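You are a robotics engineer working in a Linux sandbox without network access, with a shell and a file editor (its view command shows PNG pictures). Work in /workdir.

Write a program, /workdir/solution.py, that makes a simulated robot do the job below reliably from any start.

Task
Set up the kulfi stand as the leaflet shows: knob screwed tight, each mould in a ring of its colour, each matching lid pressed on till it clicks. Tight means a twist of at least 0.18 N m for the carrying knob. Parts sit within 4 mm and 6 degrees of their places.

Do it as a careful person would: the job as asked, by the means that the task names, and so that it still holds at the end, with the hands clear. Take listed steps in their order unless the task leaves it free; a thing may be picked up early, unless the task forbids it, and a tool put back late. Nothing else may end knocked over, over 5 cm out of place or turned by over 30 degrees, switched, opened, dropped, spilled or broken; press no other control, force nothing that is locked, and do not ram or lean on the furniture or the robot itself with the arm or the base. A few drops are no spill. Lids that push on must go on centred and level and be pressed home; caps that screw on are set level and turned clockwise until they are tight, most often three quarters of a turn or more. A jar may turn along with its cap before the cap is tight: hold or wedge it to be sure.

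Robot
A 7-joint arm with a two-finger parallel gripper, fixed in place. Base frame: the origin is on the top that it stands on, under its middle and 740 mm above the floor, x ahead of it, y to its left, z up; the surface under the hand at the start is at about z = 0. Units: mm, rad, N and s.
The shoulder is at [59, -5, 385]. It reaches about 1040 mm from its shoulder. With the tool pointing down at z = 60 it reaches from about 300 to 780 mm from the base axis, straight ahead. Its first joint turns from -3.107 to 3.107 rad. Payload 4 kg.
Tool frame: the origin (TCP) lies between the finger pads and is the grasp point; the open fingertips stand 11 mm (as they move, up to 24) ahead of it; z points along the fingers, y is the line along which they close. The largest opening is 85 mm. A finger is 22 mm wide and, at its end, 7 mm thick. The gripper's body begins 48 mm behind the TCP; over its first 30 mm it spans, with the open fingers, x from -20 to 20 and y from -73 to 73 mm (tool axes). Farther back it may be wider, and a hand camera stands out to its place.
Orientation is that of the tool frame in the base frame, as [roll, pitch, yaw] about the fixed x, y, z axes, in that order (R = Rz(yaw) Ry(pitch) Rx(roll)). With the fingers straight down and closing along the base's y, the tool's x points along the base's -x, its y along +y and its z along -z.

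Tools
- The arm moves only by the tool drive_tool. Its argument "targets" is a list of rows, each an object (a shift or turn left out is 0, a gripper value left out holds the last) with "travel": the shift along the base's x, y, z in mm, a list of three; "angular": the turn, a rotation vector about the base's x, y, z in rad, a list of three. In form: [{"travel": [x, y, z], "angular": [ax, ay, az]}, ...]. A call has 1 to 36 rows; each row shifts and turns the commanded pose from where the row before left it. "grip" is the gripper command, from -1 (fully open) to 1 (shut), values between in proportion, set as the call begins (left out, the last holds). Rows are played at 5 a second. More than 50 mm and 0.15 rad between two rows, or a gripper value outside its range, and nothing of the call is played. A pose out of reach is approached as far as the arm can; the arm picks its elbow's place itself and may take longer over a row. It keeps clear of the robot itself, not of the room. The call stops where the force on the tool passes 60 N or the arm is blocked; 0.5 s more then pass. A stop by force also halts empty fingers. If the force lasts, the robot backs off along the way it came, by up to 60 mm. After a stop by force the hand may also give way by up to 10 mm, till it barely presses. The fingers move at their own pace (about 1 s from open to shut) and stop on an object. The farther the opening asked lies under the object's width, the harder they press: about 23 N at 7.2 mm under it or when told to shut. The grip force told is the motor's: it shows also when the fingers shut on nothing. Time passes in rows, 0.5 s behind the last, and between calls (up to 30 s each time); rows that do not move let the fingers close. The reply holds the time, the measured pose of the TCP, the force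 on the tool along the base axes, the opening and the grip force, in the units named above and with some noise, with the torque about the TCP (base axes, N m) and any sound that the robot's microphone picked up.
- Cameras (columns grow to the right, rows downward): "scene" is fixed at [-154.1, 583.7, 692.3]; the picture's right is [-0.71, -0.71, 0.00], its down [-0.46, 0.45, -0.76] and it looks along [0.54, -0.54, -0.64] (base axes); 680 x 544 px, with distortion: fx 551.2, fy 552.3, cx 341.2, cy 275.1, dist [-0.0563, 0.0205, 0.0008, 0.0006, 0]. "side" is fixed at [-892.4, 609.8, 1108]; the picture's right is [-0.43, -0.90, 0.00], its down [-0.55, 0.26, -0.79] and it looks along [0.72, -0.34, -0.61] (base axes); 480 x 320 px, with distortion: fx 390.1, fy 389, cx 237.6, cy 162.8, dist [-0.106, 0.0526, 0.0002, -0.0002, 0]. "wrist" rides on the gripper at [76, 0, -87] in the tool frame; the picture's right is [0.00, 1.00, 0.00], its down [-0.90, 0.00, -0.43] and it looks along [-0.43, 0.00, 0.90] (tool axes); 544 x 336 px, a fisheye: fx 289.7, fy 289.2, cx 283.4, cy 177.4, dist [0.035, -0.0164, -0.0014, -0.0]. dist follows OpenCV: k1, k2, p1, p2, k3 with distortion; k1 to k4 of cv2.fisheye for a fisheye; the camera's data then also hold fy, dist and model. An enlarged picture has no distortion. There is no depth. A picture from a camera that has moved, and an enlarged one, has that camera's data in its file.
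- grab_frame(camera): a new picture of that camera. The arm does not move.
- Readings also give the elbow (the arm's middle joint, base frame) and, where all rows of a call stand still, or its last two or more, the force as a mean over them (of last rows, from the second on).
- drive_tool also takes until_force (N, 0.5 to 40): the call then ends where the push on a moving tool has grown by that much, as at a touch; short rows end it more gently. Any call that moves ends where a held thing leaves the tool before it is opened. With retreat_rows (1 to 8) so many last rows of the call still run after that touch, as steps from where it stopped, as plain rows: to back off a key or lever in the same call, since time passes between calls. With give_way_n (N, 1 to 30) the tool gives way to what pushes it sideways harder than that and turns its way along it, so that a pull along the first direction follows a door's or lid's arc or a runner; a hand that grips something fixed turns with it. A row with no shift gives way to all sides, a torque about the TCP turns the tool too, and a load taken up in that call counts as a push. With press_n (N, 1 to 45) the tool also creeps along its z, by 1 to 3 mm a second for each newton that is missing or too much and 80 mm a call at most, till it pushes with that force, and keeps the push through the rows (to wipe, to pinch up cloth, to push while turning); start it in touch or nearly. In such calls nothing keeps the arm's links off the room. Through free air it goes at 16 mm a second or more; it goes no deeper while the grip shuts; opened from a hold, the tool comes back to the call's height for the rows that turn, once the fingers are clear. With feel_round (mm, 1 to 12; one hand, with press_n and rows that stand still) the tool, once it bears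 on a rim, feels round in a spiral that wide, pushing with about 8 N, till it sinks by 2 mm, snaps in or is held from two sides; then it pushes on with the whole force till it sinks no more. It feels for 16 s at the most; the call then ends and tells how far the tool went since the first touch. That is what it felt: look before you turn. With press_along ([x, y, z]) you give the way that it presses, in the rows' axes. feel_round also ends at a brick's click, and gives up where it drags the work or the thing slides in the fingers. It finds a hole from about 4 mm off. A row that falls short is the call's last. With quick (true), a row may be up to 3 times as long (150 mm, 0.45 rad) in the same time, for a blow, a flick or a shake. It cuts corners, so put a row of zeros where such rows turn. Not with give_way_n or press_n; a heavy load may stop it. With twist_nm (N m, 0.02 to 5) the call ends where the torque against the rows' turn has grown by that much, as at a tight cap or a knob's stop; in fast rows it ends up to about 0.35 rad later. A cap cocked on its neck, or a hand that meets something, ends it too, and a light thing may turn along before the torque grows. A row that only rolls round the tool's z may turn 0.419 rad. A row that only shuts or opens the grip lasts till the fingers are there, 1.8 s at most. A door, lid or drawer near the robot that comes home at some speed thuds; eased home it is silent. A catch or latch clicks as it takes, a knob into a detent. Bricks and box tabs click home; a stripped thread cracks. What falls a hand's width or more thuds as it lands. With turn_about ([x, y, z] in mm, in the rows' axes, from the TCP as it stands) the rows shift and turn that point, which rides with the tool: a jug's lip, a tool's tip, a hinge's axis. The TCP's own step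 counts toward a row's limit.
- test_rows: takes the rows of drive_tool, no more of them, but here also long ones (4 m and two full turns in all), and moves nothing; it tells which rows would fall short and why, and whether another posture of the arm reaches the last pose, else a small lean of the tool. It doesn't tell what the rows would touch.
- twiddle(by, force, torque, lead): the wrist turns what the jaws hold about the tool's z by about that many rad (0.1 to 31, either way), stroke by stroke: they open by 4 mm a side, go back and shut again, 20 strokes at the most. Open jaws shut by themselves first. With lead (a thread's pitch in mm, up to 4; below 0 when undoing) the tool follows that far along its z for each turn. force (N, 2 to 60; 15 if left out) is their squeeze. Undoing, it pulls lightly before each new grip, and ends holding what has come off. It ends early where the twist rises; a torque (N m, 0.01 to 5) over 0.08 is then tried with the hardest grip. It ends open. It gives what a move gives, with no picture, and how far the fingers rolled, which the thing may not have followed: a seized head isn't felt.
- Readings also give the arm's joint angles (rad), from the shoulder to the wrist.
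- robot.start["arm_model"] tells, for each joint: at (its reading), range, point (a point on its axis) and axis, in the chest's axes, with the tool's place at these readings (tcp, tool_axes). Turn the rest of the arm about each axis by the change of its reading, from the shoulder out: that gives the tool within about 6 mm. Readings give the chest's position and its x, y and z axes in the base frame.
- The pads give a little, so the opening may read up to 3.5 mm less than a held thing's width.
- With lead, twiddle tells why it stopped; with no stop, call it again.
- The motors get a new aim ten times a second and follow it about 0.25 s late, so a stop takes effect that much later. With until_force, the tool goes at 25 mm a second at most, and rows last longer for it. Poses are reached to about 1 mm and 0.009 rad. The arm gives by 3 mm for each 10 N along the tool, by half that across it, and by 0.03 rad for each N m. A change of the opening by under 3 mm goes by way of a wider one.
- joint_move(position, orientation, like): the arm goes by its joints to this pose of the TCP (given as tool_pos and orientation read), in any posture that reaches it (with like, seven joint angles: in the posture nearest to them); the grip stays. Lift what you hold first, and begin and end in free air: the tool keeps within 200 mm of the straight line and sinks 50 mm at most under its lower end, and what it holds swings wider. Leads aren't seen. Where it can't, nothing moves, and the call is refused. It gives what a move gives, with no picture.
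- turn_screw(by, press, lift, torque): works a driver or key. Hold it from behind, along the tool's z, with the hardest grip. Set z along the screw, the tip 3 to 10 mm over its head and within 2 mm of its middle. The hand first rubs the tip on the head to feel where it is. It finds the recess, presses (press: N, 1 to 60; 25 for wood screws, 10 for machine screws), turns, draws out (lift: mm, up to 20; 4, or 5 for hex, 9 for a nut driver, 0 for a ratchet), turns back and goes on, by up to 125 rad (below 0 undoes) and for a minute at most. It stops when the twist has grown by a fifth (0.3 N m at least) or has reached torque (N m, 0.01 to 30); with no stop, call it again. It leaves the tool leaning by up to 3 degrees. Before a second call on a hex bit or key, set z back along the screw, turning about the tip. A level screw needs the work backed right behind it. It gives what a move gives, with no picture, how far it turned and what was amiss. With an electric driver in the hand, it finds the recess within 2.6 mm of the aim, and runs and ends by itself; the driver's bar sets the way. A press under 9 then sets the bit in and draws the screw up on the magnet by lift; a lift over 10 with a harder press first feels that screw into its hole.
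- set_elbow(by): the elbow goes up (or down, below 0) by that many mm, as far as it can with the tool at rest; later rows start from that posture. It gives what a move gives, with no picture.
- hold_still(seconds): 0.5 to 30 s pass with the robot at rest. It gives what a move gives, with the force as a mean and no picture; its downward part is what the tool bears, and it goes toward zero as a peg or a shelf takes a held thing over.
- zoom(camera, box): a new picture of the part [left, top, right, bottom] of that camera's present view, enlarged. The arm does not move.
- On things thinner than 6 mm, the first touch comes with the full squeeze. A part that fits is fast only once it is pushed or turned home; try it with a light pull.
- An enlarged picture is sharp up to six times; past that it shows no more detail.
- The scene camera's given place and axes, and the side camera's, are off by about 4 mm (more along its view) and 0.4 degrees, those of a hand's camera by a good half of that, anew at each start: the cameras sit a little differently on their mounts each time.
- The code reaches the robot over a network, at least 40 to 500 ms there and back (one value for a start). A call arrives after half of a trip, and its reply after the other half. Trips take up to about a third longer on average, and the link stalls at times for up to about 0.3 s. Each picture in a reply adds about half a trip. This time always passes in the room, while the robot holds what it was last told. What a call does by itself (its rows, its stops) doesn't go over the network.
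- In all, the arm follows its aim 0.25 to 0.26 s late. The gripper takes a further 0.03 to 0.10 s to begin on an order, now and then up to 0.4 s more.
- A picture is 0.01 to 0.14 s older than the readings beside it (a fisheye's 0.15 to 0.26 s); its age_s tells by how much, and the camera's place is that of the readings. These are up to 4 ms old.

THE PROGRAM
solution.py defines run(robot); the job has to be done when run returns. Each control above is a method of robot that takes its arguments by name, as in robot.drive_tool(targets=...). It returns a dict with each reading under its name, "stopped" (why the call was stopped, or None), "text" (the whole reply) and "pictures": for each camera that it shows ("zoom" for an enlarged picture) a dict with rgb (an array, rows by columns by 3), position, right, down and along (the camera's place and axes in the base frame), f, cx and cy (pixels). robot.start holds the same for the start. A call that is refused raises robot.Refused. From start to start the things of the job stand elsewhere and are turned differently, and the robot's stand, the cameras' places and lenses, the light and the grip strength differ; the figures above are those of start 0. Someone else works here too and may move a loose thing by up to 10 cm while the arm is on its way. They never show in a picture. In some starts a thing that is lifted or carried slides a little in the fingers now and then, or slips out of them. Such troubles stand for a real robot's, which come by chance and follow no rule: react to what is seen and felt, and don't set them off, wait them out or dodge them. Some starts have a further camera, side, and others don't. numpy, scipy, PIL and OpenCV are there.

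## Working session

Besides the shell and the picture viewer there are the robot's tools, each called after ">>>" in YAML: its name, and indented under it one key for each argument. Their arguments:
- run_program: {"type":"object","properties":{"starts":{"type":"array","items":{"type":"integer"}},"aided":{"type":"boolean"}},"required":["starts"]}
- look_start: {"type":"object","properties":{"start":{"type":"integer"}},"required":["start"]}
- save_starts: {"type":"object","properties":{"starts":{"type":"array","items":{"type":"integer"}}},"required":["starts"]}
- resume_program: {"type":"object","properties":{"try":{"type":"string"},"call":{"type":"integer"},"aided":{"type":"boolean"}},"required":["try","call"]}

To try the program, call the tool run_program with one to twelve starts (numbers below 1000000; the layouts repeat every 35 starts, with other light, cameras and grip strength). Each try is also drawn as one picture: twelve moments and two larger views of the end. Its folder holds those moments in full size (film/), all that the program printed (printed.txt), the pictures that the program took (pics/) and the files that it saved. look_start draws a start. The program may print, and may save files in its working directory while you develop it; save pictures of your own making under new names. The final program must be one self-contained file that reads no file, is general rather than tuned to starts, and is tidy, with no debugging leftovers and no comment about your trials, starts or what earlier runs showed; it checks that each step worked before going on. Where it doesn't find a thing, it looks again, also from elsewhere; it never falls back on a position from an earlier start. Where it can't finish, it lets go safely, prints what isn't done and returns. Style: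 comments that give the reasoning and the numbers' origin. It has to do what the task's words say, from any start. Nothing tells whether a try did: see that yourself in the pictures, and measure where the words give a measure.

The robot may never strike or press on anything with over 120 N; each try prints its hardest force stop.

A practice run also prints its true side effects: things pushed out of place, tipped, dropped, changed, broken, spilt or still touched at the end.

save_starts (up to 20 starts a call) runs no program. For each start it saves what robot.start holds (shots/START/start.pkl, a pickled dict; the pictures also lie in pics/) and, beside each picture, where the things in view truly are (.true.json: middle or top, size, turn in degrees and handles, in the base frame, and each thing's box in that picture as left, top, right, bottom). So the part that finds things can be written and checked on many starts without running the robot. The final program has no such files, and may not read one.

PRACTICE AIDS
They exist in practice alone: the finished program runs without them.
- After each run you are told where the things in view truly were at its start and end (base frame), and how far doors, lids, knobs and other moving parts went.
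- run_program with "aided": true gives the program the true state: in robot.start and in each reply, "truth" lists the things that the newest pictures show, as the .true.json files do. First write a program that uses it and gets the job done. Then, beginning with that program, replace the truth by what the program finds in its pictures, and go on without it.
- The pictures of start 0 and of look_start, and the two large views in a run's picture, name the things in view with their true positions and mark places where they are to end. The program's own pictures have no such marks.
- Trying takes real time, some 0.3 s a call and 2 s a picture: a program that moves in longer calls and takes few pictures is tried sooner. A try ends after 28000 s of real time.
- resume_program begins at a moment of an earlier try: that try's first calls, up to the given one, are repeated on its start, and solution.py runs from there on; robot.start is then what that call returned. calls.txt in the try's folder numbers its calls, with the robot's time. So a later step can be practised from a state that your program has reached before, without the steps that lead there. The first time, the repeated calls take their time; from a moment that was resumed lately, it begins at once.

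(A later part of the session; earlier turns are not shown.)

```bash
cd /workdir && cat src/p00_head.py src/p10_arm.py
```

```text
"""Sets up the kulfi stand: spacer, ring rack, knob, six moulds, six lids, in the leaflet's order.

Everything is found with the hand's camera, by pulling edge models of the parts onto the pictures.
Each part is looked at just before it is gripped, again in the hand just before it is put in,
and once more when it has been let go. Units: mm, rad, N; base frame unless said otherwise.
"""
from contextlib import suppress
from dataclasses import dataclass, field, replace
from itertools import islice, product

import cv2
import numpy as np
from scipy.spatial.transform import Rotation

UP = np.array([0.0, 0.0, 1.0])
SIXTH = np.pi / 3


class Trouble(Exception):
    """A step did not work."""


def rot(vector):
    return cv2.Rodrigues(np.asarray(vector, float))[0]


def norm(vectors):
    return np.linalg.norm(vectors, axis=-1)


def unit(vectors):
    return vectors / (norm(vectors)[..., None] + 1e-12)


def level(bearing):
    """Level unit vectors with these bearings."""
    return np.stack([np.cos(bearing), np.sin(bearing), np.zeros_like(bearing, float)], -1)


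def bearing(vectors):
    return np.arctan2(vectors[..., 1], vectors[..., 0])


def wrap(angle, period=2 * np.pi):
    return (angle + period / 2) % period - period / 2


def block(*ranges):
    """27 points that span a box."""
    return np.stack(np.meshgrid(*(np.linspace(low, high, 3) for low, high in ranges)), -1).reshape(-1, 3)


def best_of(options):
    """Of tuples that begin with a score, the one with the highest."""
    return max(options, key=lambda option: option[0])


def shifted(pose, by):
    """The pose or point, moved by this vector."""
    return pose + np.pad(by, (0, np.shape(pose)[-1] - 3))


def raised(pose, by):
    """The pose or point, `by` mm higher."""
    return shifted(pose, by * UP)


# ---------------------------------------------------------------- the arm
# A pose is [x, y, z, heading, tilt, bank]: the TCP, the bearing of the hand's camera from it, the
# turn about the fingers' closing line (above 0 the camera rises), and the slope of that line.

SHOULDER = np.array([60.0, 0.0, 385.0])            # on the first joint's axis
UPPER_ARM, FOREARM, WRIST = 421.0, 314.5, 309.5    # between the joints of the arm's model
CAMERA = np.array([76.0, 0.0, -87.0])              # in the tool frame, with right, down and along
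CAMERA_AXES = np.array([[0, 1, 0], [-0.903, 0, -0.43], [-0.43, 0, 0.903]])
OPEN = 85.0
SWEEP = np.array([1, 1, 1, 110, 250, 250])         # how far a change of pose moves the hand's far ends


def poses_at(points, heading, tilt=0.0, bank=0.0):
    return np.stack(np.broadcast_arrays(*np.moveaxis(points, -1, 0), heading, tilt, bank), -1).astype(float)


def tool_axes(poses):
    """The tool's x, y and z, as rows."""
    out, tilt, bank = level(poses[..., 3]), poses[..., 4, None], poses[..., 5, None]
    up = UP * np.cos(bank) + np.cross(out, UP) * np.sin(bank)
    return np.stack([out * np.cos(tilt) + up * np.sin(tilt), np.cross(out, up),
                     out * np.sin(tilt) - up * np.cos(tilt)], -2)


def backed(poses, by):
    """The poses, drawn back along the tool."""
    return np.concatenate([poses[..., :3] - by * tool_axes(poses)[..., 2, :], poses[..., 3:]], -1)


def fingertip(opening):
    """How far the fingertips stand ahead of the TCP: they swing on links of 57.5 mm."""
    return np.sqrt(57.5 ** 2 - (opening / 2 - 5.5) ** 2) - 33


def finger(opening):
    """Sections through a finger from tip to palm, each as its four corners in the tool frame.
    The tip is 22 by 7 mm; the rest was measured in pictures of the hand."""
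    tip, y = fingertip(opening), opening / 2
    sections = [(tip, y, y + 7, 11), (tip - 6, y, y + 13, 11), (tip - 30, y, y + 18, 11),
                (tip - 42, y, y + 32, 20), (-65, 0, 62 + 0.16 * opening, 20), (-90, 0, 60, 20)]
    return np.array([[(-x, inner, z), (-x, outer, z), (x, outer, z), (x, inner, z)]
                     for z, inner, outer, x in sections])


def posture(poses):
    """The arm with its elbow up: elbow, wrist, and how far (rad) its joints are from their ends."""
    axes = tool_axes(poses)
    wrist = poses[..., :3] - WRIST * axes[..., 2, :]
    span, way = norm(wrist - SHOULDER), unit(wrist - SHOULDER)
    side = unit(np.cross(UP, way))
    bend = np.arccos(np.clip((span ** 2 - UPPER_ARM ** 2 - FOREARM ** 2) / (2 * UPPER_ARM * FOREARM), -1, 1))
    rise = np.arctan2(FOREARM * np.sin(bend), UPPER_ARM + FOREARM * np.cos(bend))[..., None]
    elbow = SHOULDER + UPPER_ARM * (way * np.cos(rise) + np.cross(way, side) * np.sin(rise))
    spin = poses[..., 3] - bearing(wrist - SHOULDER)
    # The elbow ends at 2.53 and is slow when nearly straight; the last joint ends at 3.05, but
    # drifts by some tenths as the elbow swings.
    return elbow, wrist, np.min([4 * (2.52 - bend), bend - 0.4, 2.75 - np.abs(spin)], axis=0)


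class Arm:
    """Moves start from the measured pose, so a call that ends early cannot mislead the next."""

    def __init__(self, robot):
        self.robot, self.state = robot, robot.start
        self.asked = OPEN    # the opening last asked for
        self.sounds = ""

    @property
    def tcp(self):
        return np.array(self.state["tool_pos"], float)

    @property
    def axes(self):
        return Rotation.from_euler("xyz", self.state["orientation"]).as_matrix().T

    @property
    def pose(self):
        _, y, z = self.axes
        heading = np.arctan2(y[0], -y[1])
        near = bearing(self.tcp - SHOULDER) + sum(self.state["joint angles"][4::2])
        tilt = np.arctan2(z @ level(heading), z @ np.cross(level(heading), y))
        return poses_at(self.tcp, near + wrap(heading - near), tilt, -np.arcsin(y[2]))

    def drive(self, rows, **options):
        """Plays rows of [shift, turn]. Returns why it stopped, or None."""
        self.state = self.robot.drive_tool(
            targets=[{"travel": row[:3], "angular": row[3:]} for row in np.array(rows, float).tolist()],
            **options)
        self.sounds += str(self.state.get("heard", ""))
        for key in self.state:
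            if key.startswith("out of reach") or "leant on" in key:
                raise Trouble(key)
        return self.state["stopped"]

    def rows(self, path):
        """Rows along straight legs; a leg begins and ends at half pace to keep its corners."""
        poses = [self.pose]
        for goal in path:
            start = poses[-1]
            change = goal - start
            count = max(norm(change[:3]) / 46, norm(change[3:]) / 0.135)    # a row: 50 mm, 0.15 rad
            pace = np.ones(1) if count < 0.5 else np.r_[0.5, np.ones(int(np.ceil(count - 1))), 0.5]
            poses += list(start + change * (np.cumsum(pace) / pace.sum())[:, None])
        poses = np.array(poses)
        axes = tool_axes(poses)
        turns = Rotation.from_matrix(axes[1:].transpose(0, 2, 1) @ axes[:-1]).as_rotvec()
        return np.hstack([np.diff(poses[:, :3], axis=0), turns])

    def follow(self, path, **options):
        """Goes through free air; any stop is trouble. It ends with two still rows, since a picture
        is up to 0.26 s older than the camera's place that comes with it."""
        rows = np.vstack([self.rows(path), np.zeros((2, 6))])
        for part in np.array_split(rows, -(-len(rows) // 36)):
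            if self.drive(part, **options):
                raise Trouble(self.state["stopped"])

    def shift(self, by, step=25, **options):
        count = max(1, int(np.ceil(norm(by) / step)))
        return self.drive([np.r_[by / count, 0, 0, 0]] * count, **options)

    def roll(self, by):
        """Turns the upright tool about its own axis, for which a row may be 0.419 rad."""
        count = int(abs(by) / 0.35) + 1
        if self.drive([np.r_[0, 0, 0, -self.axes[2] * by / count]] * count):
            raise Trouble(self.state["stopped"])

    def settle(self, pose, point=np.zeros(3), within=0.5):
        """Takes out the 1 to 3 mm that the joints' friction leaves, at a point in the tool frame."""
        goal = pose[:3] + point @ tool_axes(pose)
        for _ in range(5):
            error = goal - self.tcp - point @ self.axes
            if norm(error * [1, 1, 0.4]) < within:
                return
            if self.shift(0.7 * error):
                raise Trouble(self.state["stopped"])

    def grip(self, opening):
        self.asked = opening
        self.drive([np.zeros(6)], grip=float(np.clip(1 - 2 * opening / OPEN, -1, 1)))

    def raise_elbow(self):
        """The elbow swings aside as the hand turns; the checks for reach and room assume it up."""
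        if self.state["elbow"][2] < posture(self.pose)[0][2] - 60 or abs(self.state["joint angles"][2]) > 1.1:
            self.state = self.robot.set_elbow(by=300)

    @property
    def twisted(self):
        """Whether the shoulder or the wrist has flipped over, which leaves little room to turn."""
        joints = self.state["joint angles"]
        return abs(joints[2]) > 1.1 or (abs(joints[4]) > 1.6 and joints[5] < -0.2)
```

```bash
cd /workdir && cat src/p20_things.py src/p30_view.py
```

```text
# ---------------------------------------------------------------- the kit
# Sizes were measured in close pictures. A thing's own frame has its origin in the middle of its
# underside and z along its axis.

def circle(z, radius, middle=0.0):
    """Edge points about 3 mm apart, each with its tangent."""
    out = level(np.linspace(0, 2 * np.pi, int(np.clip(2 * radius, 24, 120)), endpoint=False))
    return np.stack([middle + radius * out + z * UP, np.cross(UP, out)], 1)


def line(start, end):
    """Edge points about 4 mm apart, each with its tangent."""
    points = np.linspace(start, end, int(norm(end - start) / 4) + 2)[1:-1]
    return np.stack([points, 0 * points + unit(end - start)], 1)


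RINGS = 62 * level(SIXTH * np.arange(6))    # the rack's rings, and the stand's seats under them
SEAT_TOP = 11


def rings(z, *radii):
    return [circle(z, radius, middle) for middle in RINGS for radius in radii]


COLOURS = ("pink", "yellow", "green")


@dataclass(frozen=True, eq=False, repr=False)
class Kind:
    name: str
    count: int
    outline: tuple        # (z, radius) up the round body
    face: list            # the level edges that show from above, all at one height
    edges: list           # further edges, which have others close beside them
    radius: float         # of the room that it takes
    colours: tuple = ("",)
    grip_z: float = 0     # the height at which the pads hold it,
    width: float = 0      # its width there,
    depth: float = 0      # and how far the fingertips reach beyond
    seat: float = 0       # the height of its underside when it is put on the stand,
    entry: float = 0      # and where it can first touch on the way there
    release: float = 8    # how much wider the fingers open to let it go

    @property
    def height(self):
        return self.outline[-1][0]

    @property
    def lying(self):
        """How far its axis leans when it lies on its foot's edge and its widest part."""
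        z, radius = max(self.outline, key=lambda point: point[1])
        return np.pi / 2 - np.arctan2(radius - self.outline[0][1], z)


STAND = Kind("stand", 1, ((7, 6.5), (72, 6.5), (74, 4), (87, 3.5)),
             [circle(7, 85.1)], rings(SEAT_TOP, 15.85) + [circle(87, 3.1)], 85)
SPACER = Kind("spacer", 1, ((0, 12), (36, 12)), [circle(36, 11.85), circle(36, 8.2)], [circle(0, 11.5)], 12,
              ("white",), grip_z=28, width=24, depth=10, seat=7, entry=87)
RACK = Kind("rack", 1, ((6, 13), (30, 13)), rings(6, 24.85, 18.8), [circle(30, 12.95)], 87,
            grip_z=20, width=26, depth=9, seat=43, entry=87)
KNOB = Kind("knob", 1, ((0, 11), (14, 11), (22, 8), (34, 8), (41, 15), (53, 15), (57, 12)),
            [circle(53, 14.95)], [circle(57, 11.55), circle(41, 15), circle(0, 10.8)], 15,
            ("black",), grip_z=47, width=30, depth=10, seat=80, entry=87)
MOULD = Kind("mould", 6, ((0, 13), (80, 20)), [circle(80, 18.7), circle(80, 19.9)], [circle(0, 13)], 20,
             COLOURS, grip_z=77, width=40, depth=15, seat=7, entry=49)
LID = Kind("lid", 6, ((0, 23), (12, 23), (13, 22)), [circle(12.7, 22.35)], [circle(0, 22.9), circle(0, 20.4)], 23,
           COLOURS, grip_z=7, width=46, depth=4.3, seat=77, entry=87, release=5)    # lids are only 16 mm apart
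PARTS = (SPACER, RACK, KNOB, MOULD, LID)    # in the leaflet's order


# The robot's own base plate (a box: middle, half sizes) and its foot, column and mast (posts:
# middle of the lower end, radius, height), as measured in the pictures.
PLATE = np.array([10, 41, 84.5]), np.array([110, 176, 17])
POSTS = ((0, 0, 0), 135, 68), ((60, 0, 100), 60, 350), ((-40, 160, 100), 40, 800)


def signed_distance(beyond):
    """From a body, given how far a point is beyond each of its pairs of faces; below 0 inside."""
    return norm(np.maximum(beyond, 0)) + np.minimum(beyond.max(-1), 0)


def cylinder_distance(points, radius, height):
    return signed_distance(np.stack([norm(points[..., :2]) - radius,
                                     np.abs(points[..., 2] - height / 2) - height / 2], -1))


def robot_distance(points):
    return np.min([signed_distance(np.abs(points - PLATE[0]) - PLATE[1]),
                   *(cylinder_distance(points - foot, radius, height) for foot, radius, height in POSTS)], 0)


@dataclass(eq=False)
class Thing:
    kind: Kind
    at: np.ndarray
    axes: np.ndarray = field(default_factory=lambda: np.eye(3))    # its x, y and z, as rows
    colour: str = ""

    def __str__(self):
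        return f"{self.colour} {self.kind.name}".strip()

    def world(self, points):
        return self.at + points @ self.axes

    def own(self, points):
        return (points - self.at) @ self.axes.T

    @property
    def middle(self):
        return self.world(UP * self.kind.height / 2)

    @property
    def turn(self):
        return bearing(self.axes[0])

    @property
    def lowest(self):
        z, radius = np.transpose(self.kind.outline)
        return self.at[2] + np.min(z * self.axes[2, 2] - radius * norm(self.axes[2, :2]))

    @property
    def standing(self):
        """Whether it is upright on the table."""
        return self.axes[2, 2] > 0.99 and abs(self.at[2]) < 3.5

    def leaning(self, lean, toward, middle):
        """A copy with its middle there and its top leaning toward this bearing."""
        axes = rot(lean * level(toward + np.pi / 2)).T
        return replace(self, at=middle - axes[2] * self.kind.height / 2, axes=axes)

    def moved(self, shift, turn=(0, 0, 0), about=None):
        """A copy, turned (by default about its origin) and shifted."""
        about, matrix = self.at if about is None else about, rot(turn).T
        return replace(self, at=about + shift + (self.at - about) @ matrix, axes=self.axes @ matrix)

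    def edges(self, eye, fine=True):
        """Edge points and tangents in its own frame: the circles, and the flanks as seen from `eye`."""
        eye, found = self.own(eye), self.kind.face + (self.kind.edges if fine or self.axes[2, 2] < 0.9 else [])
        for (z0, r0), (z1, r1) in zip(self.kind.outline, self.kind.outline[1:]):
            # A line of sight grazes a cone where its normal is square to that line.
            cosine = (r0 + (r1 - r0) * (eye[2] - z0) / (z1 - z0)) / (norm(eye[:2]) + 1e-6)
            if z1 - z0 > 10 and abs(cosine) < 0.95:
                for side in (-1, 1):
                    out = level(bearing(eye) + side * np.arccos(cosine))
                    found = found + [line(r0 * out + z0 * UP, r1 * out + z1 * UP)]
        return np.concatenate(found).transpose(1, 0, 2)

    def hides(self, points, eye):
        """Which points lie behind its body, taken a little smaller so as not to hide its own edges."""
        z, radius = np.transpose(self.kind.outline)
        points, half = self.own(points), UP * self.kind.height / 2
        sight = unit(self.own(eye) - points)
        along = ((half - points) * sight).sum(1)[:, None] + np.linspace(-1, 1, 24) * np.hypot(half[2], radius.max())
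        probes = points[:, None] + sight[:, None] * along[..., None]
        room = np.interp(probes[..., 2], np.clip(z, z[0] + 1, z[-1] - 1), radius - 0.7, 0, 0)
        return ((norm(probes[..., :2]) < room) & (along > 0)).any(1)

    def distance(self, points):
        """From its surface; a stand or a rack counts as a disc round its body."""
        points, kind = self.own(points), self.kind
        body = cylinder_distance(points, np.interp(points[..., 2], *np.transpose(kind.outline)), kind.height)
        return np.minimum(body, cylinder_distance(points, kind.radius, 8)) if kind in (STAND, RACK) else body

    def corners(self):
        return self.world(np.concatenate([circle(*point)[::3, 0] for point in self.kind.outline]))


# ---------------------------------------------------------------- pictures

EDGE = 0.008    # the least slope, in log colour per pixel, that stands out from the wood's grain
MOUNT_ERROR = (3, 3, 4, 0.005, 0.005, 0.005)    # how far the hand's camera may sit off its given place


class View:
    """A picture with its camera model. `mount` corrects the camera's given place: a shift and a
    turn, both in the camera's own axes. `hand` is (TCP, tool axes, opening) for the hand's camera."""

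    def __init__(self, picture, mount=np.zeros(6), hand=None):
        self.given = (np.array(picture["position"], float),
                      np.array([picture[k] for k in ("right", "down", "along")], float))
        self.f = np.array([picture["f"], picture.get("fy", picture["f"])])
        self.c = np.array([picture["cx"], picture["cy"]])
        self.model, self.dist, self.hand = picture.get("model"), picture.get("dist"), hand
        self.remount(mount)
        # Logarithms make an edge as strong in shade as in light; the offset tames dark grain.
        # Brightness counts half, since shadows and grain change little else.
        log = cv2.GaussianBlur(np.log(picture["rgb"].astype(np.float32) + 14), (0, 0), 0.6)
        self.image = log - log.mean(-1, keepdims=True) / 2
        self.size = np.array(log.shape[1::-1])
        self.table = np.ones(log.shape[:2], np.uint8)    # where the table is in sight
        if hand:
            for side in (1, -1):
                sections = hand[0] + finger(hand[2]) * [1.1, side, 1] @ hand[1]
                for pair in zip(sections[:-1], sections[1:]):
                    self.blank(np.concatenate(pair))
        self.table = cv2.erode(self.table, np.ones((7, 7), np.uint8), borderValue=0)
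        self.clear = self.table.copy()                   # where the fingers hide nothing
        self.blank(PLATE[0] + PLATE[1] * block(*[(-1, 1)] * 3))
        for foot, radius, height in POSTS:
            self.blank(np.concatenate([circle(z, radius, foot)[::8, 0] for z in (0, height)]))

    def blank(self, corners):
        """Marks the convex body with these corners as hiding the table."""
        points = np.linspace(corners[:, None], corners[None], 12).reshape(-1, 3)
        points = points[(points - self.eye) @ self.axes[2] > 10]
        if len(points):
            cv2.fillConvexPoly(self.table, cv2.convexHull(self.project(points).astype(np.int32)), 0)

    def remount(self, mount):
        position, axes = self.given
        self.eye = position + mount[:3] @ axes
        self.axes = rot(mount[3:]).T @ axes

    def project(self, points):
        x, y, z = np.moveaxis((points - self.eye) @ self.axes.T, -1, 0)
        if self.model == "fisheye":
            r = np.hypot(x, y) + 1e-9
            angle = np.minimum(np.arctan2(r, z), 1.5)
            gain = angle * np.polyval([*self.dist[::-1], 1], angle ** 2) / r
        else:
            gain = 1 / np.maximum(z, 1e-3)    # an enlarged picture has no distortion
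        return np.clip(np.stack([x * gain, y * gain], -1) * self.f + self.c, -1e4, 1e4)

    def sample(self, pixels, image=None):
        grid = pixels.astype(np.float32)
        out = cv2.remap(self.image if image is None else image, grid if grid.ndim == 3 else grid[None],
                        None, cv2.INTER_LINEAR)
        return out if grid.ndim == 3 else out[0]

    def sees(self, points, things=()):
        """Which points are in the picture, and behind neither the fingers nor these things.
        What hides the table is taken to hide only low points."""
        pixels = self.project(points)
        seen = np.where(points[:, 2] < 50, self.sample(pixels, self.table), self.sample(pixels, self.clear)) > 0
        for thing in things:
            aside = norm(np.cross(unit(points - self.eye), thing.middle - self.eye))
            near = seen & (aside < 50)
            if near.any():
                seen[near] = ~thing.hides(points[near], self.eye)
        return seen

    def match(self, points, tangents, sided, reach):
        """Looks for an edge up to `reach` mm across each model point; where `sided`, for one that is
        brighter on its right. Returns the pixels found, the normals, the edges' slopes and the pixels per mm."""
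        pixels = self.project(points)
        along = unit(self.project(points + 0.2 * tangents) - pixels)
        normal = np.stack([-along[:, 1], along[:, 0]], -1)
        scale = self.f[0] / norm(points - self.eye)
        span = np.maximum(reach * scale, 1.5)
        n = int(np.clip(np.ceil(span.max() * 1.5), 4, 40))
        steps = np.linspace(-1, 1, 2 * n + 1)
        line = pixels[:, None] + normal[:, None] * (span[:, None] * steps)[..., None]
        # Colour difference across the edge, averaged over three places along it.
        slope = sum(self.sample(line + (0.75 * normal + s * along)[:, None])
                    - self.sample(line + (s * along - 0.75 * normal)[:, None]) for s in (-1.2, 0, 1.2))
        slope = np.sqrt((slope ** 2).mean(-1)) / 4.5 * ~(sided[:, None] & (slope.sum(-1) < 0))
        peak = np.zeros_like(slope)
        peak[:, 1:-1] = (slope[:, 1:-1] >= slope[:, :-2]) & (slope[:, 1:-1] > slope[:, 2:])
        # The square root and the bell let a near, weaker edge win over a far, stronger one.
        best = np.clip((peak * np.sqrt(slope) * np.exp(-steps ** 2)).argmax(1), 1, 2 * n - 1)
        row = np.arange(len(points))
        a, b, c = (slope[row, best + k] for k in (-1, 0, 1))
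        between = np.clip((a - c) / np.minimum(2 * (a - 2 * b + c), -1e-9), -0.5, 0.5)
        found = pixels + normal * (span * (best + between - n) / n)[:, None]
        return found, normal, b * peak[row, best], scale


def fit(views, build, prior, reaches, others=(), remount=False):
    """Pulls the edges of the things `build(values)` onto the pictures' edges, from values of 0.

    `prior` is how large each value is expected to be, `reaches` how far (mm) to look for edges,
    from coarse to fine; `others` may hide edges. With `remount` the last six values are the camera's mount.
    Returns the values and the share of the edge points in sight that lie on an edge."""
    prior = np.array(prior, float)
    values, share = np.zeros(len(prior)), 0.0

    def misfits(values, matches):
        things, out = build(values), []
        for view, points, keep, found, normal, scale in matches:
            if remount:
                view.remount(values[-6:])
            points = np.concatenate([thing.world(own) for thing, own in zip(things, points)])[keep]
            out.append(((view.project(points) - found) * normal).sum(1) / scale)
        return np.concatenate(out)

    rounds = [reach for reach in reaches for _ in range(4)]
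    while rounds:
        reach = rounds.pop(0)
        things, matches, slopes = build(values), [], []
        for view in views:
            if remount:
                view.remount(values[-6:])
            own, tangents = zip(*(thing.edges(view.eye, fine=reach < 2.5) for thing in things))
            points = np.concatenate([thing.world(p) for thing, p in zip(things, own)])
            tangents = np.concatenate([t @ thing.axes for thing, t in zip(things, tangents)])
            # A seat has three edges within 3 mm; the one modelled lies between its dark wall and its bright top.
            sided = np.concatenate([(thing.kind is STAND) & (p[:, 2] == SEAT_TOP) for thing, p in zip(things, own)])
            keep = view.sees(points, [*things, *others])
            if keep.sum() >= 12:
                found, normal, slope, scale = view.match(points[keep], tangents[keep], sided[keep], reach)
                matches.append((view, own, keep, found, normal, scale))
                slopes.append(slope)
        if not matches:
            return values, 0.0
        slope = np.concatenate(slopes)
        # An edge is placed to about half a pixel, and the models hold to about a quarter mm.
        noise = np.hypot(0.5 / np.concatenate([match[-1] for match in matches]), 0.25)
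        misfit = misfits(values, matches)
        jacobian = np.stack([(misfits(values + 1e-3 * step, matches) - misfit) / 1e-3
                             for step in np.diag(prior)], 1)
        move = np.zeros(len(values))
        for _ in range(4):
            left = (misfit + jacobian @ move) / np.hypot(noise, 0.3 * reach)
            weight = np.clip(slope / EDGE - 0.5, 0, 1) / (1 + left ** 2) ** 2
            weighted = jacobian.T * (weight / noise ** 2 / 4)    # neighbours share their errors
            move = -np.linalg.solve(weighted @ jacobian + np.eye(len(values)),
                                    weighted @ misfit + values / prior)
        values = values + move * prior
        if np.abs(jacobian @ move).mean() < 0.04 * reach:    # settled: on to the next reach
            rounds = [r for r in rounds if r < reach]
        share = np.mean((slope > EDGE) & (np.abs(misfit + jacobian @ move) < 1.5 * noise))
    return values, share


def fit_standing(views, thing, reaches, others=()):
    """Fits where a thing stands and how it is turned."""
    def build(v):
        return [thing.moved([v[0], v[1], 0], v[2] * UP)]
    values, share = fit(views, build, [2 * reaches[0], 2 * reaches[0], 0.1], reaches, others)
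    return build(values)[0], share


def fit_free(views, thing, reaches, others=()):
    """Fits a thing that may lie anyhow."""
    def build(v):
        return [thing.moved(v[:3], v[3:], thing.middle)]
    values, share = fit(views, build, [reaches[0]] * 3 + [0.25] * 3, reaches, others)
    return build(values)[0], share


def fit_held(view, thing):
    """Fits a thing in the fingers. It may have slid, swung or spun there, but mostly has not."""
    pivot, axes = thing.world(UP * thing.kind.grip_z), view.hand[1]

    def attempt(slid=0, swung=0, spun=0, aside=0, reaches=(6, 3, 1.5, 1, 0.7)):
        def build(v):
            return [thing.moved(v[:3] - slid * UP + aside * axes[0], (v[3:] + [0, swung, spun]) @ axes, pivot)]
        # One picture shows distance poorly, so the height is held to the value tried.
        prior = [reaches[0] / 1.5] * 2 + [0.15 + 0.7 * (slid != 0), 0.015, 0.08, 0.08]
        values, share = fit([view], build, prior, reaches)
        return share - 0.1 * (slid != 0) - 0.1 * abs(swung) - 0.005 * reaches[0], build(values)[0], share

    starts = product((0, 3, 6, 9, 13, -4, -8), (0, -0.15, 0.15, -0.35, 0.35))
    best = best_of([attempt(reaches=(3, 1.5, 1, 0.7)), *(attempt(*start) for start in starts)])
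    # The rack's rings have to be hit to within their width, which may take many more starts.
    for start in np.random.default_rng(0).uniform([-6, -0.45, -0.3, -11], [15, 0.45, 0.3, 11], (800, 4)):
        if thing.kind is RACK and best[2] < 0.65:
            best = best_of([best, attempt(*start)])
    return best[1:]
```

```bash
cd /workdir && cat tmp/ed.py tmp/lg.sh tmp/ev.sh; for d in runs/03[0-8]_*; do awk -v d=$(basename $d) '/set down .*lid/{s=$0; w=1} w&&/ close /{print d, substr(s,1,60), "=>", substr($0,1,150); w=0}' $d/log.txt; done | cut -c1-230
```

```text
def edit(f,*pairs):
    f='/workdir/src/'+f
    s=open(f).read()
    for a,b in pairs:
        assert s.count(a)==1,(f,a,s.count(a))
        s=s.replace(a,b)
    open(f,'w').write(s)
#!/bin/bash
# lg.sh run from to [width]: compact log between call numbers
awk -v a=$2 -v b=$3 '/^#[0-9]+ /{n=substr($1,2)+0} n>=a&&n<=b' /workdir/runs/$1/log.txt | grep -v recognise | sed -e 's/drive_tool //' -e "s/{'camera': 'wrist'.*//" -e "s/'turn_about': \[[^]]*\], //" -e "s/\('grip': -\?[01]\.[0-9][0-9]\)[0-9]*/\1/" -e "s/'d': \[0.0, 0.0, 0.0\]//" -e "s/'//g" -e "s/ q \[[^]]*\]//" -e "s/; the commanded pose is now the measured one//" | cut -c1-${4:-200}
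#!/bin/bash
# ev.sh run [from to]: the notable events
/workdir/tmp/lg.sh $1 ${2:-0} ${3:-99999} 400 | awk '/^#[0-9]+ /{n=$1; if ($0~/snap|thud|crack/ && $0!~/until_force|press_n/) print n, "thud"; next} /TROUBLE|close|pull out|nudge|set down|peck|pressed|not tight|askew|Traceback|Error/ || (/^pick/ && /merit -/) {print n, $0}' | sed -e 's/array(//g' -e 's/foot_top_z.*//' -e 's/yaw: [-0-9.]*, //' -e 's/  */ /g' -e 's/\.[0-9][0-9]* /. /2g' -e 's/TROUBLE/!/' | cut -c1-${W:-170}
030_start28 set down yellow lid 1.5707963267948966 [597.49 -54.11  23.   =>    close None
030_start28 set down yellow lid 1.5707963267948966 [ 533.53 -254.4    23 =>    close (array([ 448.54, -126.92,   97.44]), array([-0.54,  0.84,  0.12]), np.float64(0.375), ([61.5, -19.9, 13.4], {'centre': [387.0, -107.0, 84.0],
030_start28 set down yellow lid 1.5707963267948966 [ 427.6  -266.81   23 =>    close (array([ 421.87, -269.98,   22.17]), array([-0.78, -0.63, -0.  ]), np.float64(0.8503184713375797), ([0.9, 0.0, -0.8], {'centre': [421.0, -270
030_start28 set down yellow lid 1.5707963267948966 [ 426.93 -265.89   23 =>    close (array([444.4 , -98.79,  94.52]), array([ 0.52, -0.82, -0.22]), np.float64(0.5416666666666666), ([57.4, 8.2, 10.5], {'centre': [387.0, -107.0
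031_start5 set down yellow lid -0.0 6 [ 506.98 -155.12    0.  ] 27.3761 =>    close [ 509.61 -155.49    6.5 ] (array([ 509.73, -155.82,    6.69]), array([-0.01,  0.  ,  1.  ]), '0.97', ([0.7, 1.2, -0.3], {'centre': [509.0, -1
031_start5 set down yellow lid 1.2 6 [ 520.91 -177.38   21.44] -25.0792 =>    close [ 519.83 -220.84    6.5 ] (array([ 520.92, -218.29,    5.44]), array([ 0.04,  0.01, -1.  ]), '0.86', ([0.9, 0.7, -1.6], {'centre': [520.0, -2
031_start5 set down yellow lid 1.2 14 [ 509.57 -196.51   21.44] -25.419 =>    close [ 489.41 -237.81    6.5 ] (array([ 491.47, -238.79,    5.6 ]), array([ 0.02, -0.01, -1.  ]), '0.86', ([0.5, 1.2, -1.4], {'centre': [491.0, -2
031_start5 set down yellow lid 1.2 6 [ 425.56 -200.72   21.44] -22.0045 =>    close [ 396.11 -229.12   23.  ] (array([ 393.92, -229.3 ,    5.89]), array([-0.08, -0.05, -1.  ]), '0.71', ([0.9, 0.7, -1.1], {'centre': [393.0, -2
031_start5 set down yellow lid 1.2 6 [ 394.42 -228.99   21.44] -16.1384 =>    close [ 360.45 -259.5    23.  ] (array([ 359.8 , -258.2 ,    5.95]), array([ 0.01,  0.02, -1.  ]), '0.86', ([0.8, 0.8, -1.0], {'centre': [359.0, -2
031_start5 set down yellow lid 1.2 6 [ 359.73 -258.36   21.44] -23.3426 =>    close [ 319.38 -283.84   23.  ] (array([ 321.81, -284.69,    5.56]), array([-0.01, -0.  , -1.  ]), '0.88', ([0.8, 0.3, -1.4], {'centre': [321.0, -2
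031_start5 set down yellow lid 1.2 6 [ 340.81 -271.52   21.44] -21.4160 =>    close [ 310.11 -293.5     6.5 ] (array([ 311.32, -296.07,    9.74]), array([-0.01, -0.06, -1.  ]), '0.71', ([1.3, -1.1, 2.7], {'centre': [310.0, -2
031_start5 set down yellow lid 1.2 6 [ 311.39 -295.66   21.44] -20.1519 =>    close [ 274.44 -315.62   23.  ] (array([ 271.83, -315.5 ,    5.41]), array([ 0.02, -0.03, -1.  ]), '0.86', ([0.8, 0.5, -1.6], {'centre': [271.0, -3
031_start5 set down yellow lid 1.2 6 [ 291.54 -305.5    21.44] -22.9021 =>    close [ 255.15 -317.03   23.  ] (array([ 258.64, -318.39,   10.01]), array([ 0.03,  0.  , -1.  ]), '0.71', ([1.6, -0.4, 3.0], {'centre': [257.0, -3
032_start2 set down yellow lid 0.0 6 [ 507.86 -189.79    0.  ] 27.39105 =>    close [ 507.49 -189.41    6.5 ] (array([ 507.44, -189.56,    7.44]), array([-0.01,  0.01,  1.  ]), '0.90', ([-0.6, -0.6, 0.4], {'centre': [508.0, -
032_start2 set down pink lid -1.25 6 [ 602.07 -149.37   21.83] -26.7847 =>    close [ 575.04 -184.18    6.5 ] (array([ 574.65, -184.46,    6.44]), array([-0., -0., -1.]), '0.89', ([-0.4, -0.5, -0.6], {'centre': [575.0, -184.0
032_start2 set down pink lid 1.0 24 [ 510.04 -276.61   19.35] -41.14267 =>    close [ 523.77 -255.5     6.5 ] (array([ 524.19, -255.12,    7.13]), array([-0.02,  0.  ,  1.  ]), '0.89', ([0.2, -0.1, 0.1], {'centre': [524.0, -2
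032_start2 set down green lid -0.0 6 [ 552.33 -144.49    0.  ] 27.42989 =>    close [ 551.75 -144.76    6.5 ] (array([ 551.92, -144.64,    7.9 ]), array([-0.02,  0.01,  1.  ]), '0.88', ([-0.1, 0.4, 0.9], {'centre': [552.0, -1
032_start26 set down green lid 0.0 6 [ 574.46 -241.2     0.  ] 27.379858 =>    close [903.05 -91.8   40.  ] (array([903.91, -91.93,  40.08]), array([-0.01,  0.  ,  1.  ]), '0.93', ([0.9, -0.9, 0.1], {'centre': [903.0, -91.0, 4
032_start26 set down green lid 0.0 6 [ 394.18 -185.41    0.  ] 27.378078 =>    close [ 393.43 -186.23    6.5 ] (array([ 394.28, -186.06,    6.88]), array([-0.  ,  0.01,  1.  ]), '0.97', ([0.3, -1.1, -0.1], {'centre': [394.0, -
032_start26 set down yellow lid 0.0 6 [ 422.92 -321.28    0.  ] 27.40872 =>    close [ 421.95 -321.25    6.5 ] (array([ 422.38, -321.81,    6.77]), array([-0.01,  0.01,  1.  ]), '0.93', ([0.4, -0.8, -0.2], {'centre': [422.0, -
032_start5 set down green lid 0.0 6 [ 421.58 -172.85    0.  ] 27.381029 =>    close [ 424.08 -172.73    6.5 ] (array([ 423.27, -173.13,    6.82]), array([-0., -0.,  1.]), '0.92', ([0.3, 0.9, -0.2], {'centre': [423.0, -174.0, 
032_start5 set down pink lid 0.0 6 [539.87 -26.63   0.  ] 27.3087386359 =>    close [540.53 -28.03   6.5 ] (array([540.45, -28.47,   6.37]), array([-0.01, -0.  ,  1.  ]), '0.92', ([0.4, 0.5, -0.6], {'centre': [540.0, -29.0, 7
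032_start5 set down yellow lid -0.0 6 [ 435.86 -284.33    0.  ] 27.3878 =>    close [ 437.46 -286.81    6.5 ] (array([ 436.84, -287.78,    6.98]), array([-0.01,  0.01,  1.  ]), '0.94', ([0.8, 1.2, -0.0], {'centre': [436.0, -2
032_start9 set down green lid 0.0 6 [606.47 -56.55   0.  ] 27.389947274 =>    close [606.22 -57.99   6.5 ] (array([605.92, -57.95,   7.19]), array([-0.01,  0.01,  1.  ]), '0.91', ([-0.1, 0.1, 0.2], {'centre': [606.0, -58.0, 7
032_start9 set down pink lid -1.25 6 [ 450.53 -196.07   21.83] -24.2547 =>    close [ 433.18 -240.63    6.5 ] (array([ 432.99, -240.2 ,    5.62]), array([-0., -0., -1.]), '0.94', ([-0.0, -0.2, -1.4], {'centre': [433.0, -240.0
032_start9 set down pink lid 1.5707963267948966 6 [ 451.29 -215.17   23 =>    close [ 453.35 -224.09   23.  ] (array([ 452.42, -220.43,   23.02]), array([ 0.28, -0.96,  0.  ]), '0.76', ([0.4, -0.4, 0.0], {'centre': [452.0, -2
032_start9 set down pink lid 0.0 6 [ 437.11 -241.43    0.  ] 0.97917923 =>    close [ 437.11 -240.18    6.5 ] (array([ 437.29, -239.45,    6.98]), array([-0.01,  0.02,  1.  ]), '0.89', ([0.3, -0.4, -0.0], {'centre': [437.0, -
032_start9 set down green lid 0.0 6 [ 541.7  -297.41    0.  ] 27.410381 =>    close [ 542.55 -296.67    6.5 ] (array([ 542.23, -296.51,    6.95]), array([-0.01,  0.01,  1.  ]), '0.94', ([0.2, 0.5, -0.1], {'centre': [542.0, -2
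033_start3 set down pink lid -0.0 6 [ 542.62 -171.05    0.  ] 20.424791 =>    close [ 360.5  -149.14  111.  ] (array([ 347.33, -144.58,  107.4 ]), array([-0.87,  0.5 , -0.04]), '0.54', ([-29.7, 11.4, 23.4], {'centre': [377.0,
033_start3 set down pink lid 0.0 6 [ 473.62 -249.68    0.  ] 2.93410162 =>    close [ 332.47 -138.82   72.  ] (array([ 328.41, -144.28,   69.79]), array([-0.07, -1.  , -0.03]), '0.62', ([-0.6, -5.3, -2.2], {'centre': [329.0, 
033_start3 set down pink lid 0.0 6 [ 513.78 -234.76    0.  ] 1.14355723 =>    close [ 328.34 -140.17   72.  ] (array([ 325.23, -134.27,   73.56]), array([ 0.07,  1.  , -0.03]), '0.62', ([-3.8, 4.7, 1.6], {'centre': [329.0, -1
033_start3 set down pink lid 0.0 6 [ 513.78 -234.73    0.  ] 1.71152146 =>    close [ 330.65 -138.71   72.  ] (array([ 326.54, -140.5 ,   64.09]), array([-0.41,  0.91,  0.06]), '0.64', ([-2.5, -1.5, -7.9], {'centre': [329.0, 
033_start3 set down pink lid 0.0 6 [ 469.81 -274.17    0.  ] 1.76278094 =>    close [ 348.2  -154.62  111.  ] (array([ 341.06, -164.09,   65.85]), array([-0.85, -0.52, -0.07]), '0.53', ([12.1, -25.1, -6.1], {'centre': [329.0,
037_start40 set down pink lid -0.0 6 [ 542.38 -143.6     0.  ] 25.639932 =>    close [ 542.24 -143.65    6.5 ] (array([ 542.09, -143.63,    6.64]), array([0.01, 0.  , 1.  ]), '0.89', ([0.1, -0.6, -0.4], {'centre': [542.0, -143
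037_start50 set down green lid -0.0 6 [575.99 238.89   0.  ] 27.37335001 =>    close [428.68 298.51  83.5 ] (array([428.26, 298.91, 103.04]), array([ 0.85,  0.53, -0.08]), '0.52', ([31.3, -53.1, 19.0], {'centre': [397.0, 352.0
037_start54 set down green lid -0.0 6 [ 464.16 -293.91    0.  ] 27.37190 =>    close [ 464.48 -294.02    6.5 ] (array([ 464.53, -294.19,    7.45]), array([-0.,  0.,  1.]), '0.94', ([-0.5, -0.2, 0.4], {'centre': [465.0, -294.0,
037_start68 set down yellow lid 1.0 24 [ 650.26 -140.65   19.35] -38.106 =>    close [ 637.76 -104.89    6.5 ] (array([ 633.53, -107.47,    5.62]), array([ 0.02, -0.  , -1.  ]), '0.84', ([-0.5, 0.5, -1.4], {'centre': [634.0, -
037_start68 set down yellow lid 1.0 24 [ 465.89 -262.52   19.35] -40.034 =>    close [ 452.98 -286.5     6.5 ] (array([ 454.19, -286.13,    6.26]), array([-0.01,  0.  ,  1.  ]), '0.94', ([0.2, 0.9, -0.7], {'centre': [454.0, -2
038_start37 set down pink lid -0.0 6 [ 444.02 -265.64    0.  ] 26.605209 =>    close [ 444.32 -264.78    6.5 ] (array([ 445.12, -264.26,    7.39]), array([-0.01,  0.02,  1.  ]), '0.91', ([1.1, 0.7, 0.4], {'centre': [444.0, -26
038_start38 set down pink lid -0.0 6 [ 580.03 -117.65    0.  ] 26.568023 =>    close [ 581.11 -118.61    6.5 ] (array([ 581.22, -119.15,    6.5 ]), array([-0., -0.,  1.]), '0.93', ([0.2, -0.2, -0.5], {'centre': [581.0, -119.0,
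038_start38 set down green lid 1.5707963267948966 6 [469.43  40.38  23.  =>    close [467.66  48.26  23.  ] (array([466.45,  46.72,  22.46]), array([ 0.09, -1.  , -0.01]), '0.71', ([0.5, -0.3, -0.5], {'centre': [466.0, 47.0, 2
038_start38 set down green lid 0.0 6 [475.27  14.13   0.  ] 0.2059485983 =>    close [475.7   16.53   6.5 ] (array([475.66,  15.76,   5.61]), array([ 0.01, -0.  , -1.  ]), '0.88', ([-0.3, -0.2, -2.4], {'centre': [476.0, 16.0, 
038_start38 set down green lid 1.0 24 [ 536.67 -164.58   19.35] -37.3791 =>    close [ 529.79 -212.31    6.5 ] (array([ 523.15, -214.56,   19.82]), array([ 0.87,  0.49, -0.07]), '0.42', ([-5.9, -4.6, 12.8], {'centre': [529.0, 
038_start38 set down green lid 1.0 24 [535.76 -66.95  19.35] -35.8396212 =>    close [544.28 -18.16   6.5 ] (array([545.45, -17.44,   5.25]), array([-0.02, -0.02, -1.  ]), '0.84', ([0.4, -0.4, -1.8], {'centre': [545.0, -17.0, 
038_start38 set down green lid 1.5707963267948966 6 [469.4  40.4  23. ]  =>    close [479.    49.49  23.  ] (array([479.56,  50.38,  22.72]), array([-0.35,  0.94, -0.  ]), '0.78', ([0.6, -0.6, -0.3], {'centre': [479.0, 51.0, 2
038_start38 set down green lid 0.0 6 [469.35  40.4    0.  ] 0.7811167850 =>    close [467.93  41.34   6.5 ] (array([469.08,  41.31,   7.49]), array([-0.  , -0.02,  1.  ]), '0.91', ([0.1, -0.7, 0.5], {'centre': [469.0, 42.0, 7.
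038_start42 set down pink lid 1.0 24 [ 449.88 -275.54   19.35] -38.57743 =>    close [ 496.2 -231.6    6.5] (array([ 494.04, -229.76,    5.23]), array([ 0.  , -0.01, -1.  ]), '0.88', ([0.0, 0.2, -1.8], {'centre': [494.0, -230.
038_start42 set down pink lid 1.0 24 [ 478.15 -246.33   19.35] -37.15579 =>    close [ 530.98 -228.53    6.5 ] (array([ 529.93, -228.19,    5.26]), array([ 0.02, -0.02, -1.  ]), '0.88', ([-0.1, -0.2, -1.7], {'centre': [530.0, 
038_start42 set down pink lid 1.0 24 [ 599.12 -167.81   19.35] -36.68926 =>    close [ 637.82 -132.24    6.5 ] (array([ 637.14, -131.73,    5.48]), array([ 0.01, -0.01, -1.  ]), '0.89', ([0.1, 0.3, -1.5], {'centre': [637.0, -1
038_start42 set down pink lid 1.5707963267948966 6 [ 594.07 -161.95   23 =>    close [ 596.23 -155.33   23.  ] (array([ 595.75, -154.56,   22.43]), array([ 0.17,  0.99, -0.  ]), '0.84', ([0.8, 0.4, -0.6], {'centre': [595.0, -1
038_start42 set down pink lid 0.0 6 [ 594.07 -161.95    0.  ] 0.56648780 =>    close [ 594.22 -162.59    6.5 ] (array([ 594.46, -162.47,    6.54]), array([-0.01,  0.  ,  1.  ]), '0.95', ([0.5, 0.5, -0.5], {'centre': [594.0, -1
038_start42 set down yellow lid -0.0 6 [ 640.86 -188.6     0.  ] 27.0574 =>    close [ 642.45 -186.96    6.5 ] (array([ 641.97, -187.56,    6.69]), array([-0.01, -0.01,  1.  ]), '0.95', ([-0.0, 0.4, -0.3], {'centre': [642.0, -
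038_start42 set down yellow lid 1.5707963267948966 6 [ 497.88 -315.5     =>    close [ 497.92 -304.76   23.  ] (array([ 499.04, -305.99,   21.45]), array([ 0.69,  0.72, -0.01]), '0.79', ([0.0, 0.0, -1.6], {'centre': [499.0, -3
038_start42 set down yellow lid 0.0 6 [ 573.68 -195.88    0.  ] 0.435051 =>    close [ 573.08 -196.55    6.5 ] (array([ 573.16, -196.49,    6.57]), array([-0.01,  0.01,  1.  ]), '0.95', ([0.2, 0.5, -0.4], {'centre': [573.0, -1
038_start52 set down green lid 1.5707963267948966 6 [ 624.87 -185.54   2 =>    close [ 614.72 -226.15    6.5 ] (array([ 614.15, -224.64,    6.28]), array([ 0.02,  0.04, -1.  ]), '0.86', ([0.1, -0.6, -0.7], {'centre': [614.0, -
038_start52 set down green lid 1.5707963267948966 6 [ 471.04 -287.69   2 =>    close [ 443.65 -313.03    6.5 ] (array([ 444.93, -312.42,    6.09]), array([-0.04,  0.06, -1.  ]), '0.85', ([-0.1, -0.4, -0.9], {'centre': [445.0, 
038_start52 set down green lid 1.0 24 [ 559.06 -315.01   19.35] -37.9284 =>    close [ 524.5  -365.05    6.5 ] (array([ 524.12, -364.66,    6.11]), array([ 0.03,  0.05, -1.  ]), '0.86', ([0.1, -0.7, -0.9], {'centre': [524.0, -
038_start52 set down green lid 1.5707963267948966 6 [ 517.03 -327.91   2 =>    close [ 489.41 -357.47    6.5 ] (array([ 490.58, -357.46,    6.01]), array([ 0.01, -0.01, -1.  ]), '0.84', ([0.6, -0.5, -1.0], {'centre': [490.0, -
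038_start52 set down green lid 1.0 24 [ 517.03 -327.91   19.35] -37.5972 =>    close [ 500.18 -376.23    6.5 ] (array([ 499.76, -377.39,    6.09]), array([-0.05, -0.04, -1.  ]), '0.83', ([0.8, -0.4, -0.9], {'centre': [499.0, -
038_start52 set down green lid 1.0 24 [ 517.03 -327.91   19.35] -32.3621 =>    close [ 505.56 -374.77    6.5 ] (array([ 506.41, -374.92,    6.23]), array([-0.03, -0.05, -1.  ]), '0.83', ([0.4, -0.9, -0.8], {'centre': [506.0, -
038_start53 set down pink lid 1.5707963267948966 6 [ 388.74 -174.15   23 =>    close [ 394.84 -173.96   23.  ] (array([ 395.04, -173.17,   23.17]), array([0.92, 0.39, 0.  ]), '0.75', ([0.0, -0.2, 0.2], {'centre': [395.0, -173.
038_start53 set down pink lid 0.0 6 [ 388.75 -174.09    0.  ] 0.86588631 =>    close [ 386.4  -173.72    6.5 ] (array([ 387.49, -174.32,    6.86]), array([0., 0., 1.]), '0.94', ([-0.5, -0.3, -0.1], {'centre': [388.0, -174.0, 7awk: fatal: cannot open file `runs/035_start45/log.txt' for reading: No such file or directory
awk: fatal: cannot open file `runs/036_start50/log.txt' for reading: No such file or directory
```

```bash
cd /workdir && cat tmp/spy.py
```

```text
# ======== dev only
import pickle as _pickle
np.set_printoptions(precision=2, suppress=True, linewidth=200)
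DROP = {}
_LOG = open('log.txt', 'w')
def log(*a): print(*a, file=_LOG, flush=True)
_SKIP = ('stopped','text','time','tool_pos','orientation','force','wrist_torque','opening','finger_force','joint angles','elbow',"joints allow a turn about the tool's z of",'chest position','chest axes','truth','pictures','arm_model','mean force')
class Spy:
    def __init__(s, robot):
        s.robot, s.start, s.Refused, s.n = robot, robot.start, robot.Refused, 0; Spy.last = s
        s.out = open('calls.pkl', 'wb'); s.truth = robot.start.get('truth'); s.keep('start', {}, robot.start)
    def keep(s, name, kw, r):
        q = dict(r); q['pictures'] = {c: {k: v for k, v in p.items() if k != 'rgb'} for c, p in (r.get('pictures') or {}).items()}
        _pickle.dump((name, kw, q), s.out); s.out.flush()
    busy, armed, dropped = False, None, 0
    rng = np.random.default_rng()
    def inject(s, kw):
        job = s.job
        if s.busy: return
        if not job.held: s.armed = None; return
        if 'until_force' in kw or 'twist_nm' in kw or len(kw['targets']) < 7 or 'press_n' in kw: return
        if s.armed is None: s.armed = s.rng.random() < DROP.get(job.held.kind.name, 0) and s.dropped < 7
        if not s.armed: return
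        ks = np.arange(1, len(kw['targets']) - 1)
        if DROP.get('near'):
            P = job.arm.tcp + np.cumsum([t['travel'] for t in kw['targets']], 0)[ks - 1]
            ks = ks[norm((P - job.bench.stand.at)[:, :2]) < 100]
            if not len(ks) or job.tries == 0 or job.regripped: return
        s.busy, s.armed = True, False; s.dropped += 1
        k = int(s.rng.choice(ks))
        r = s.drive_tool(targets=kw['targets'][:k])
        y = Rotation.from_euler('xyz', r['orientation']).as_matrix()[:, 1]
        if r['tool_pos'][2] - job.held.kind.height > 40:
            tilt = s.rng.uniform(-0.3, 0.5 if job.held.kind is not LID else 1.2) * (job.held.kind is not RACK)
            if DROP.get('near'): tilt = s.rng.uniform(-0.15, 0.25) * (job.held.kind is not RACK)
            s.drive_tool(targets=[{'angular': (y * tilt / 9).tolist()}] * 9)
        s.drive_tool(targets=[{}], grip=1 - 2 * (r['opening'] + 14) / 85)
        s.drive_tool(targets=[{}] * 5)
        r = dict(s.drive_tool(targets=[{}], grip=1.0)); r['stopped'] = 'INJECTED DROP of ' + str(job.held) + ' at ' + str(r['tool_pos'])
        s.busy = False
        return r
    def __getattr__(s, name):
        def call(**kw):
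            if name == 'drive_tool' and DROP and (r := s.inject(kw)): return r
            r = getattr(s.robot, name)(**kw); s.n += 1; s.keep(name, kw, r)
            if r.get('truth'): s.truth = r['truth']
            o = {k: v for k, v in kw.items() if k != 'targets'}
            if 'targets' in kw: o['n'] = len(kw['targets']); o['d'] = np.round(np.sum([t.get('travel',[0,0,0]) for t in kw['targets']], 0), 1).tolist()
            if 'tool_pos' in r and name not in ('zoom', 'grab_frame'):
                log(f'#{s.n}', name, o, 't', r['time'], r['tool_pos'], 'F', r['force'], 'Mz', r['wrist_torque'][2], 'w', r['opening'], 'q', np.round(r['joint angles'], 1), r['stopped'] or '', {k: v for k, v in r.items() if k not in _SKIP and k not in str(r['stopped'])} or '')
            else: log(f'#{s.n}', name, o, r['text'][:200] if name == 'test_rows' else '')
            return r
        return call

_NAME={'kulfi stand':'stand','spacer tube':'spacer','ring rack':'rack','carrying knob':'knob','kulfi mould':'mould','mould lid':'lid'}
def truth(job, thing, full=False):
    T=[t for t in (job.robot.truth or []) if _NAME.get(t['name'])==thing.kind.name]
    if not T: return None
    t=min(T,key=lambda t:norm(t['centre']-thing.middle)); e=np.round(thing.middle-t['centre'],1).tolist()
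    if thing.kind.name in('stand','rack'): e.append(round(float(np.degrees(wrap(thing.turn-np.radians(t['yaw']),SIXTH))),1))
    return (e,{k:v for k,v in t.items() if k not in('name','size','box')}) if full else e
def dump(name, *a):
    def enc(x):
        if isinstance(x, Thing): return ('T', x.kind.name, x.at, x.axes, x.colour)
        return [enc(y) for y in x] if isinstance(x, list) else x
    with open('dump.pkl', 'ab') as f: _pickle.dump((name, Spy.last.n, [enc(x) for x in a]), f)
def report(job):
    job.robot.truth=job.robot.start.get('truth'); log('   errors',[(str(t),truth(job,t) and truth(job,t)[:2]) for t in job.bench.things()])

_run = run
def run(robot):
    import traceback
    try: _run(robot)
    except Exception as e:
        log(traceback.format_exc()); tb = traceback.extract_tb(e.__traceback__)
        print('CRASH', repr(e)[:200], [(f.name, f.lineno) for f in tb[-4:]])

_print, _said = print, {}
def print(*a, **k):
    if k: return _print(*a, **k)
    key = str(a[0])[:22]; _said[key] = _said.get(key, 0) + 1
    if _said[key] <= 2 and sum(min(v, 2) for v in _said.values()) < 16 or key.startswith(('not done', 'the stand is set', 'CRASH')): _print(*(str(x).replace('; looking again', '') for x in a), '#%d' % Spy.last.n)
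```

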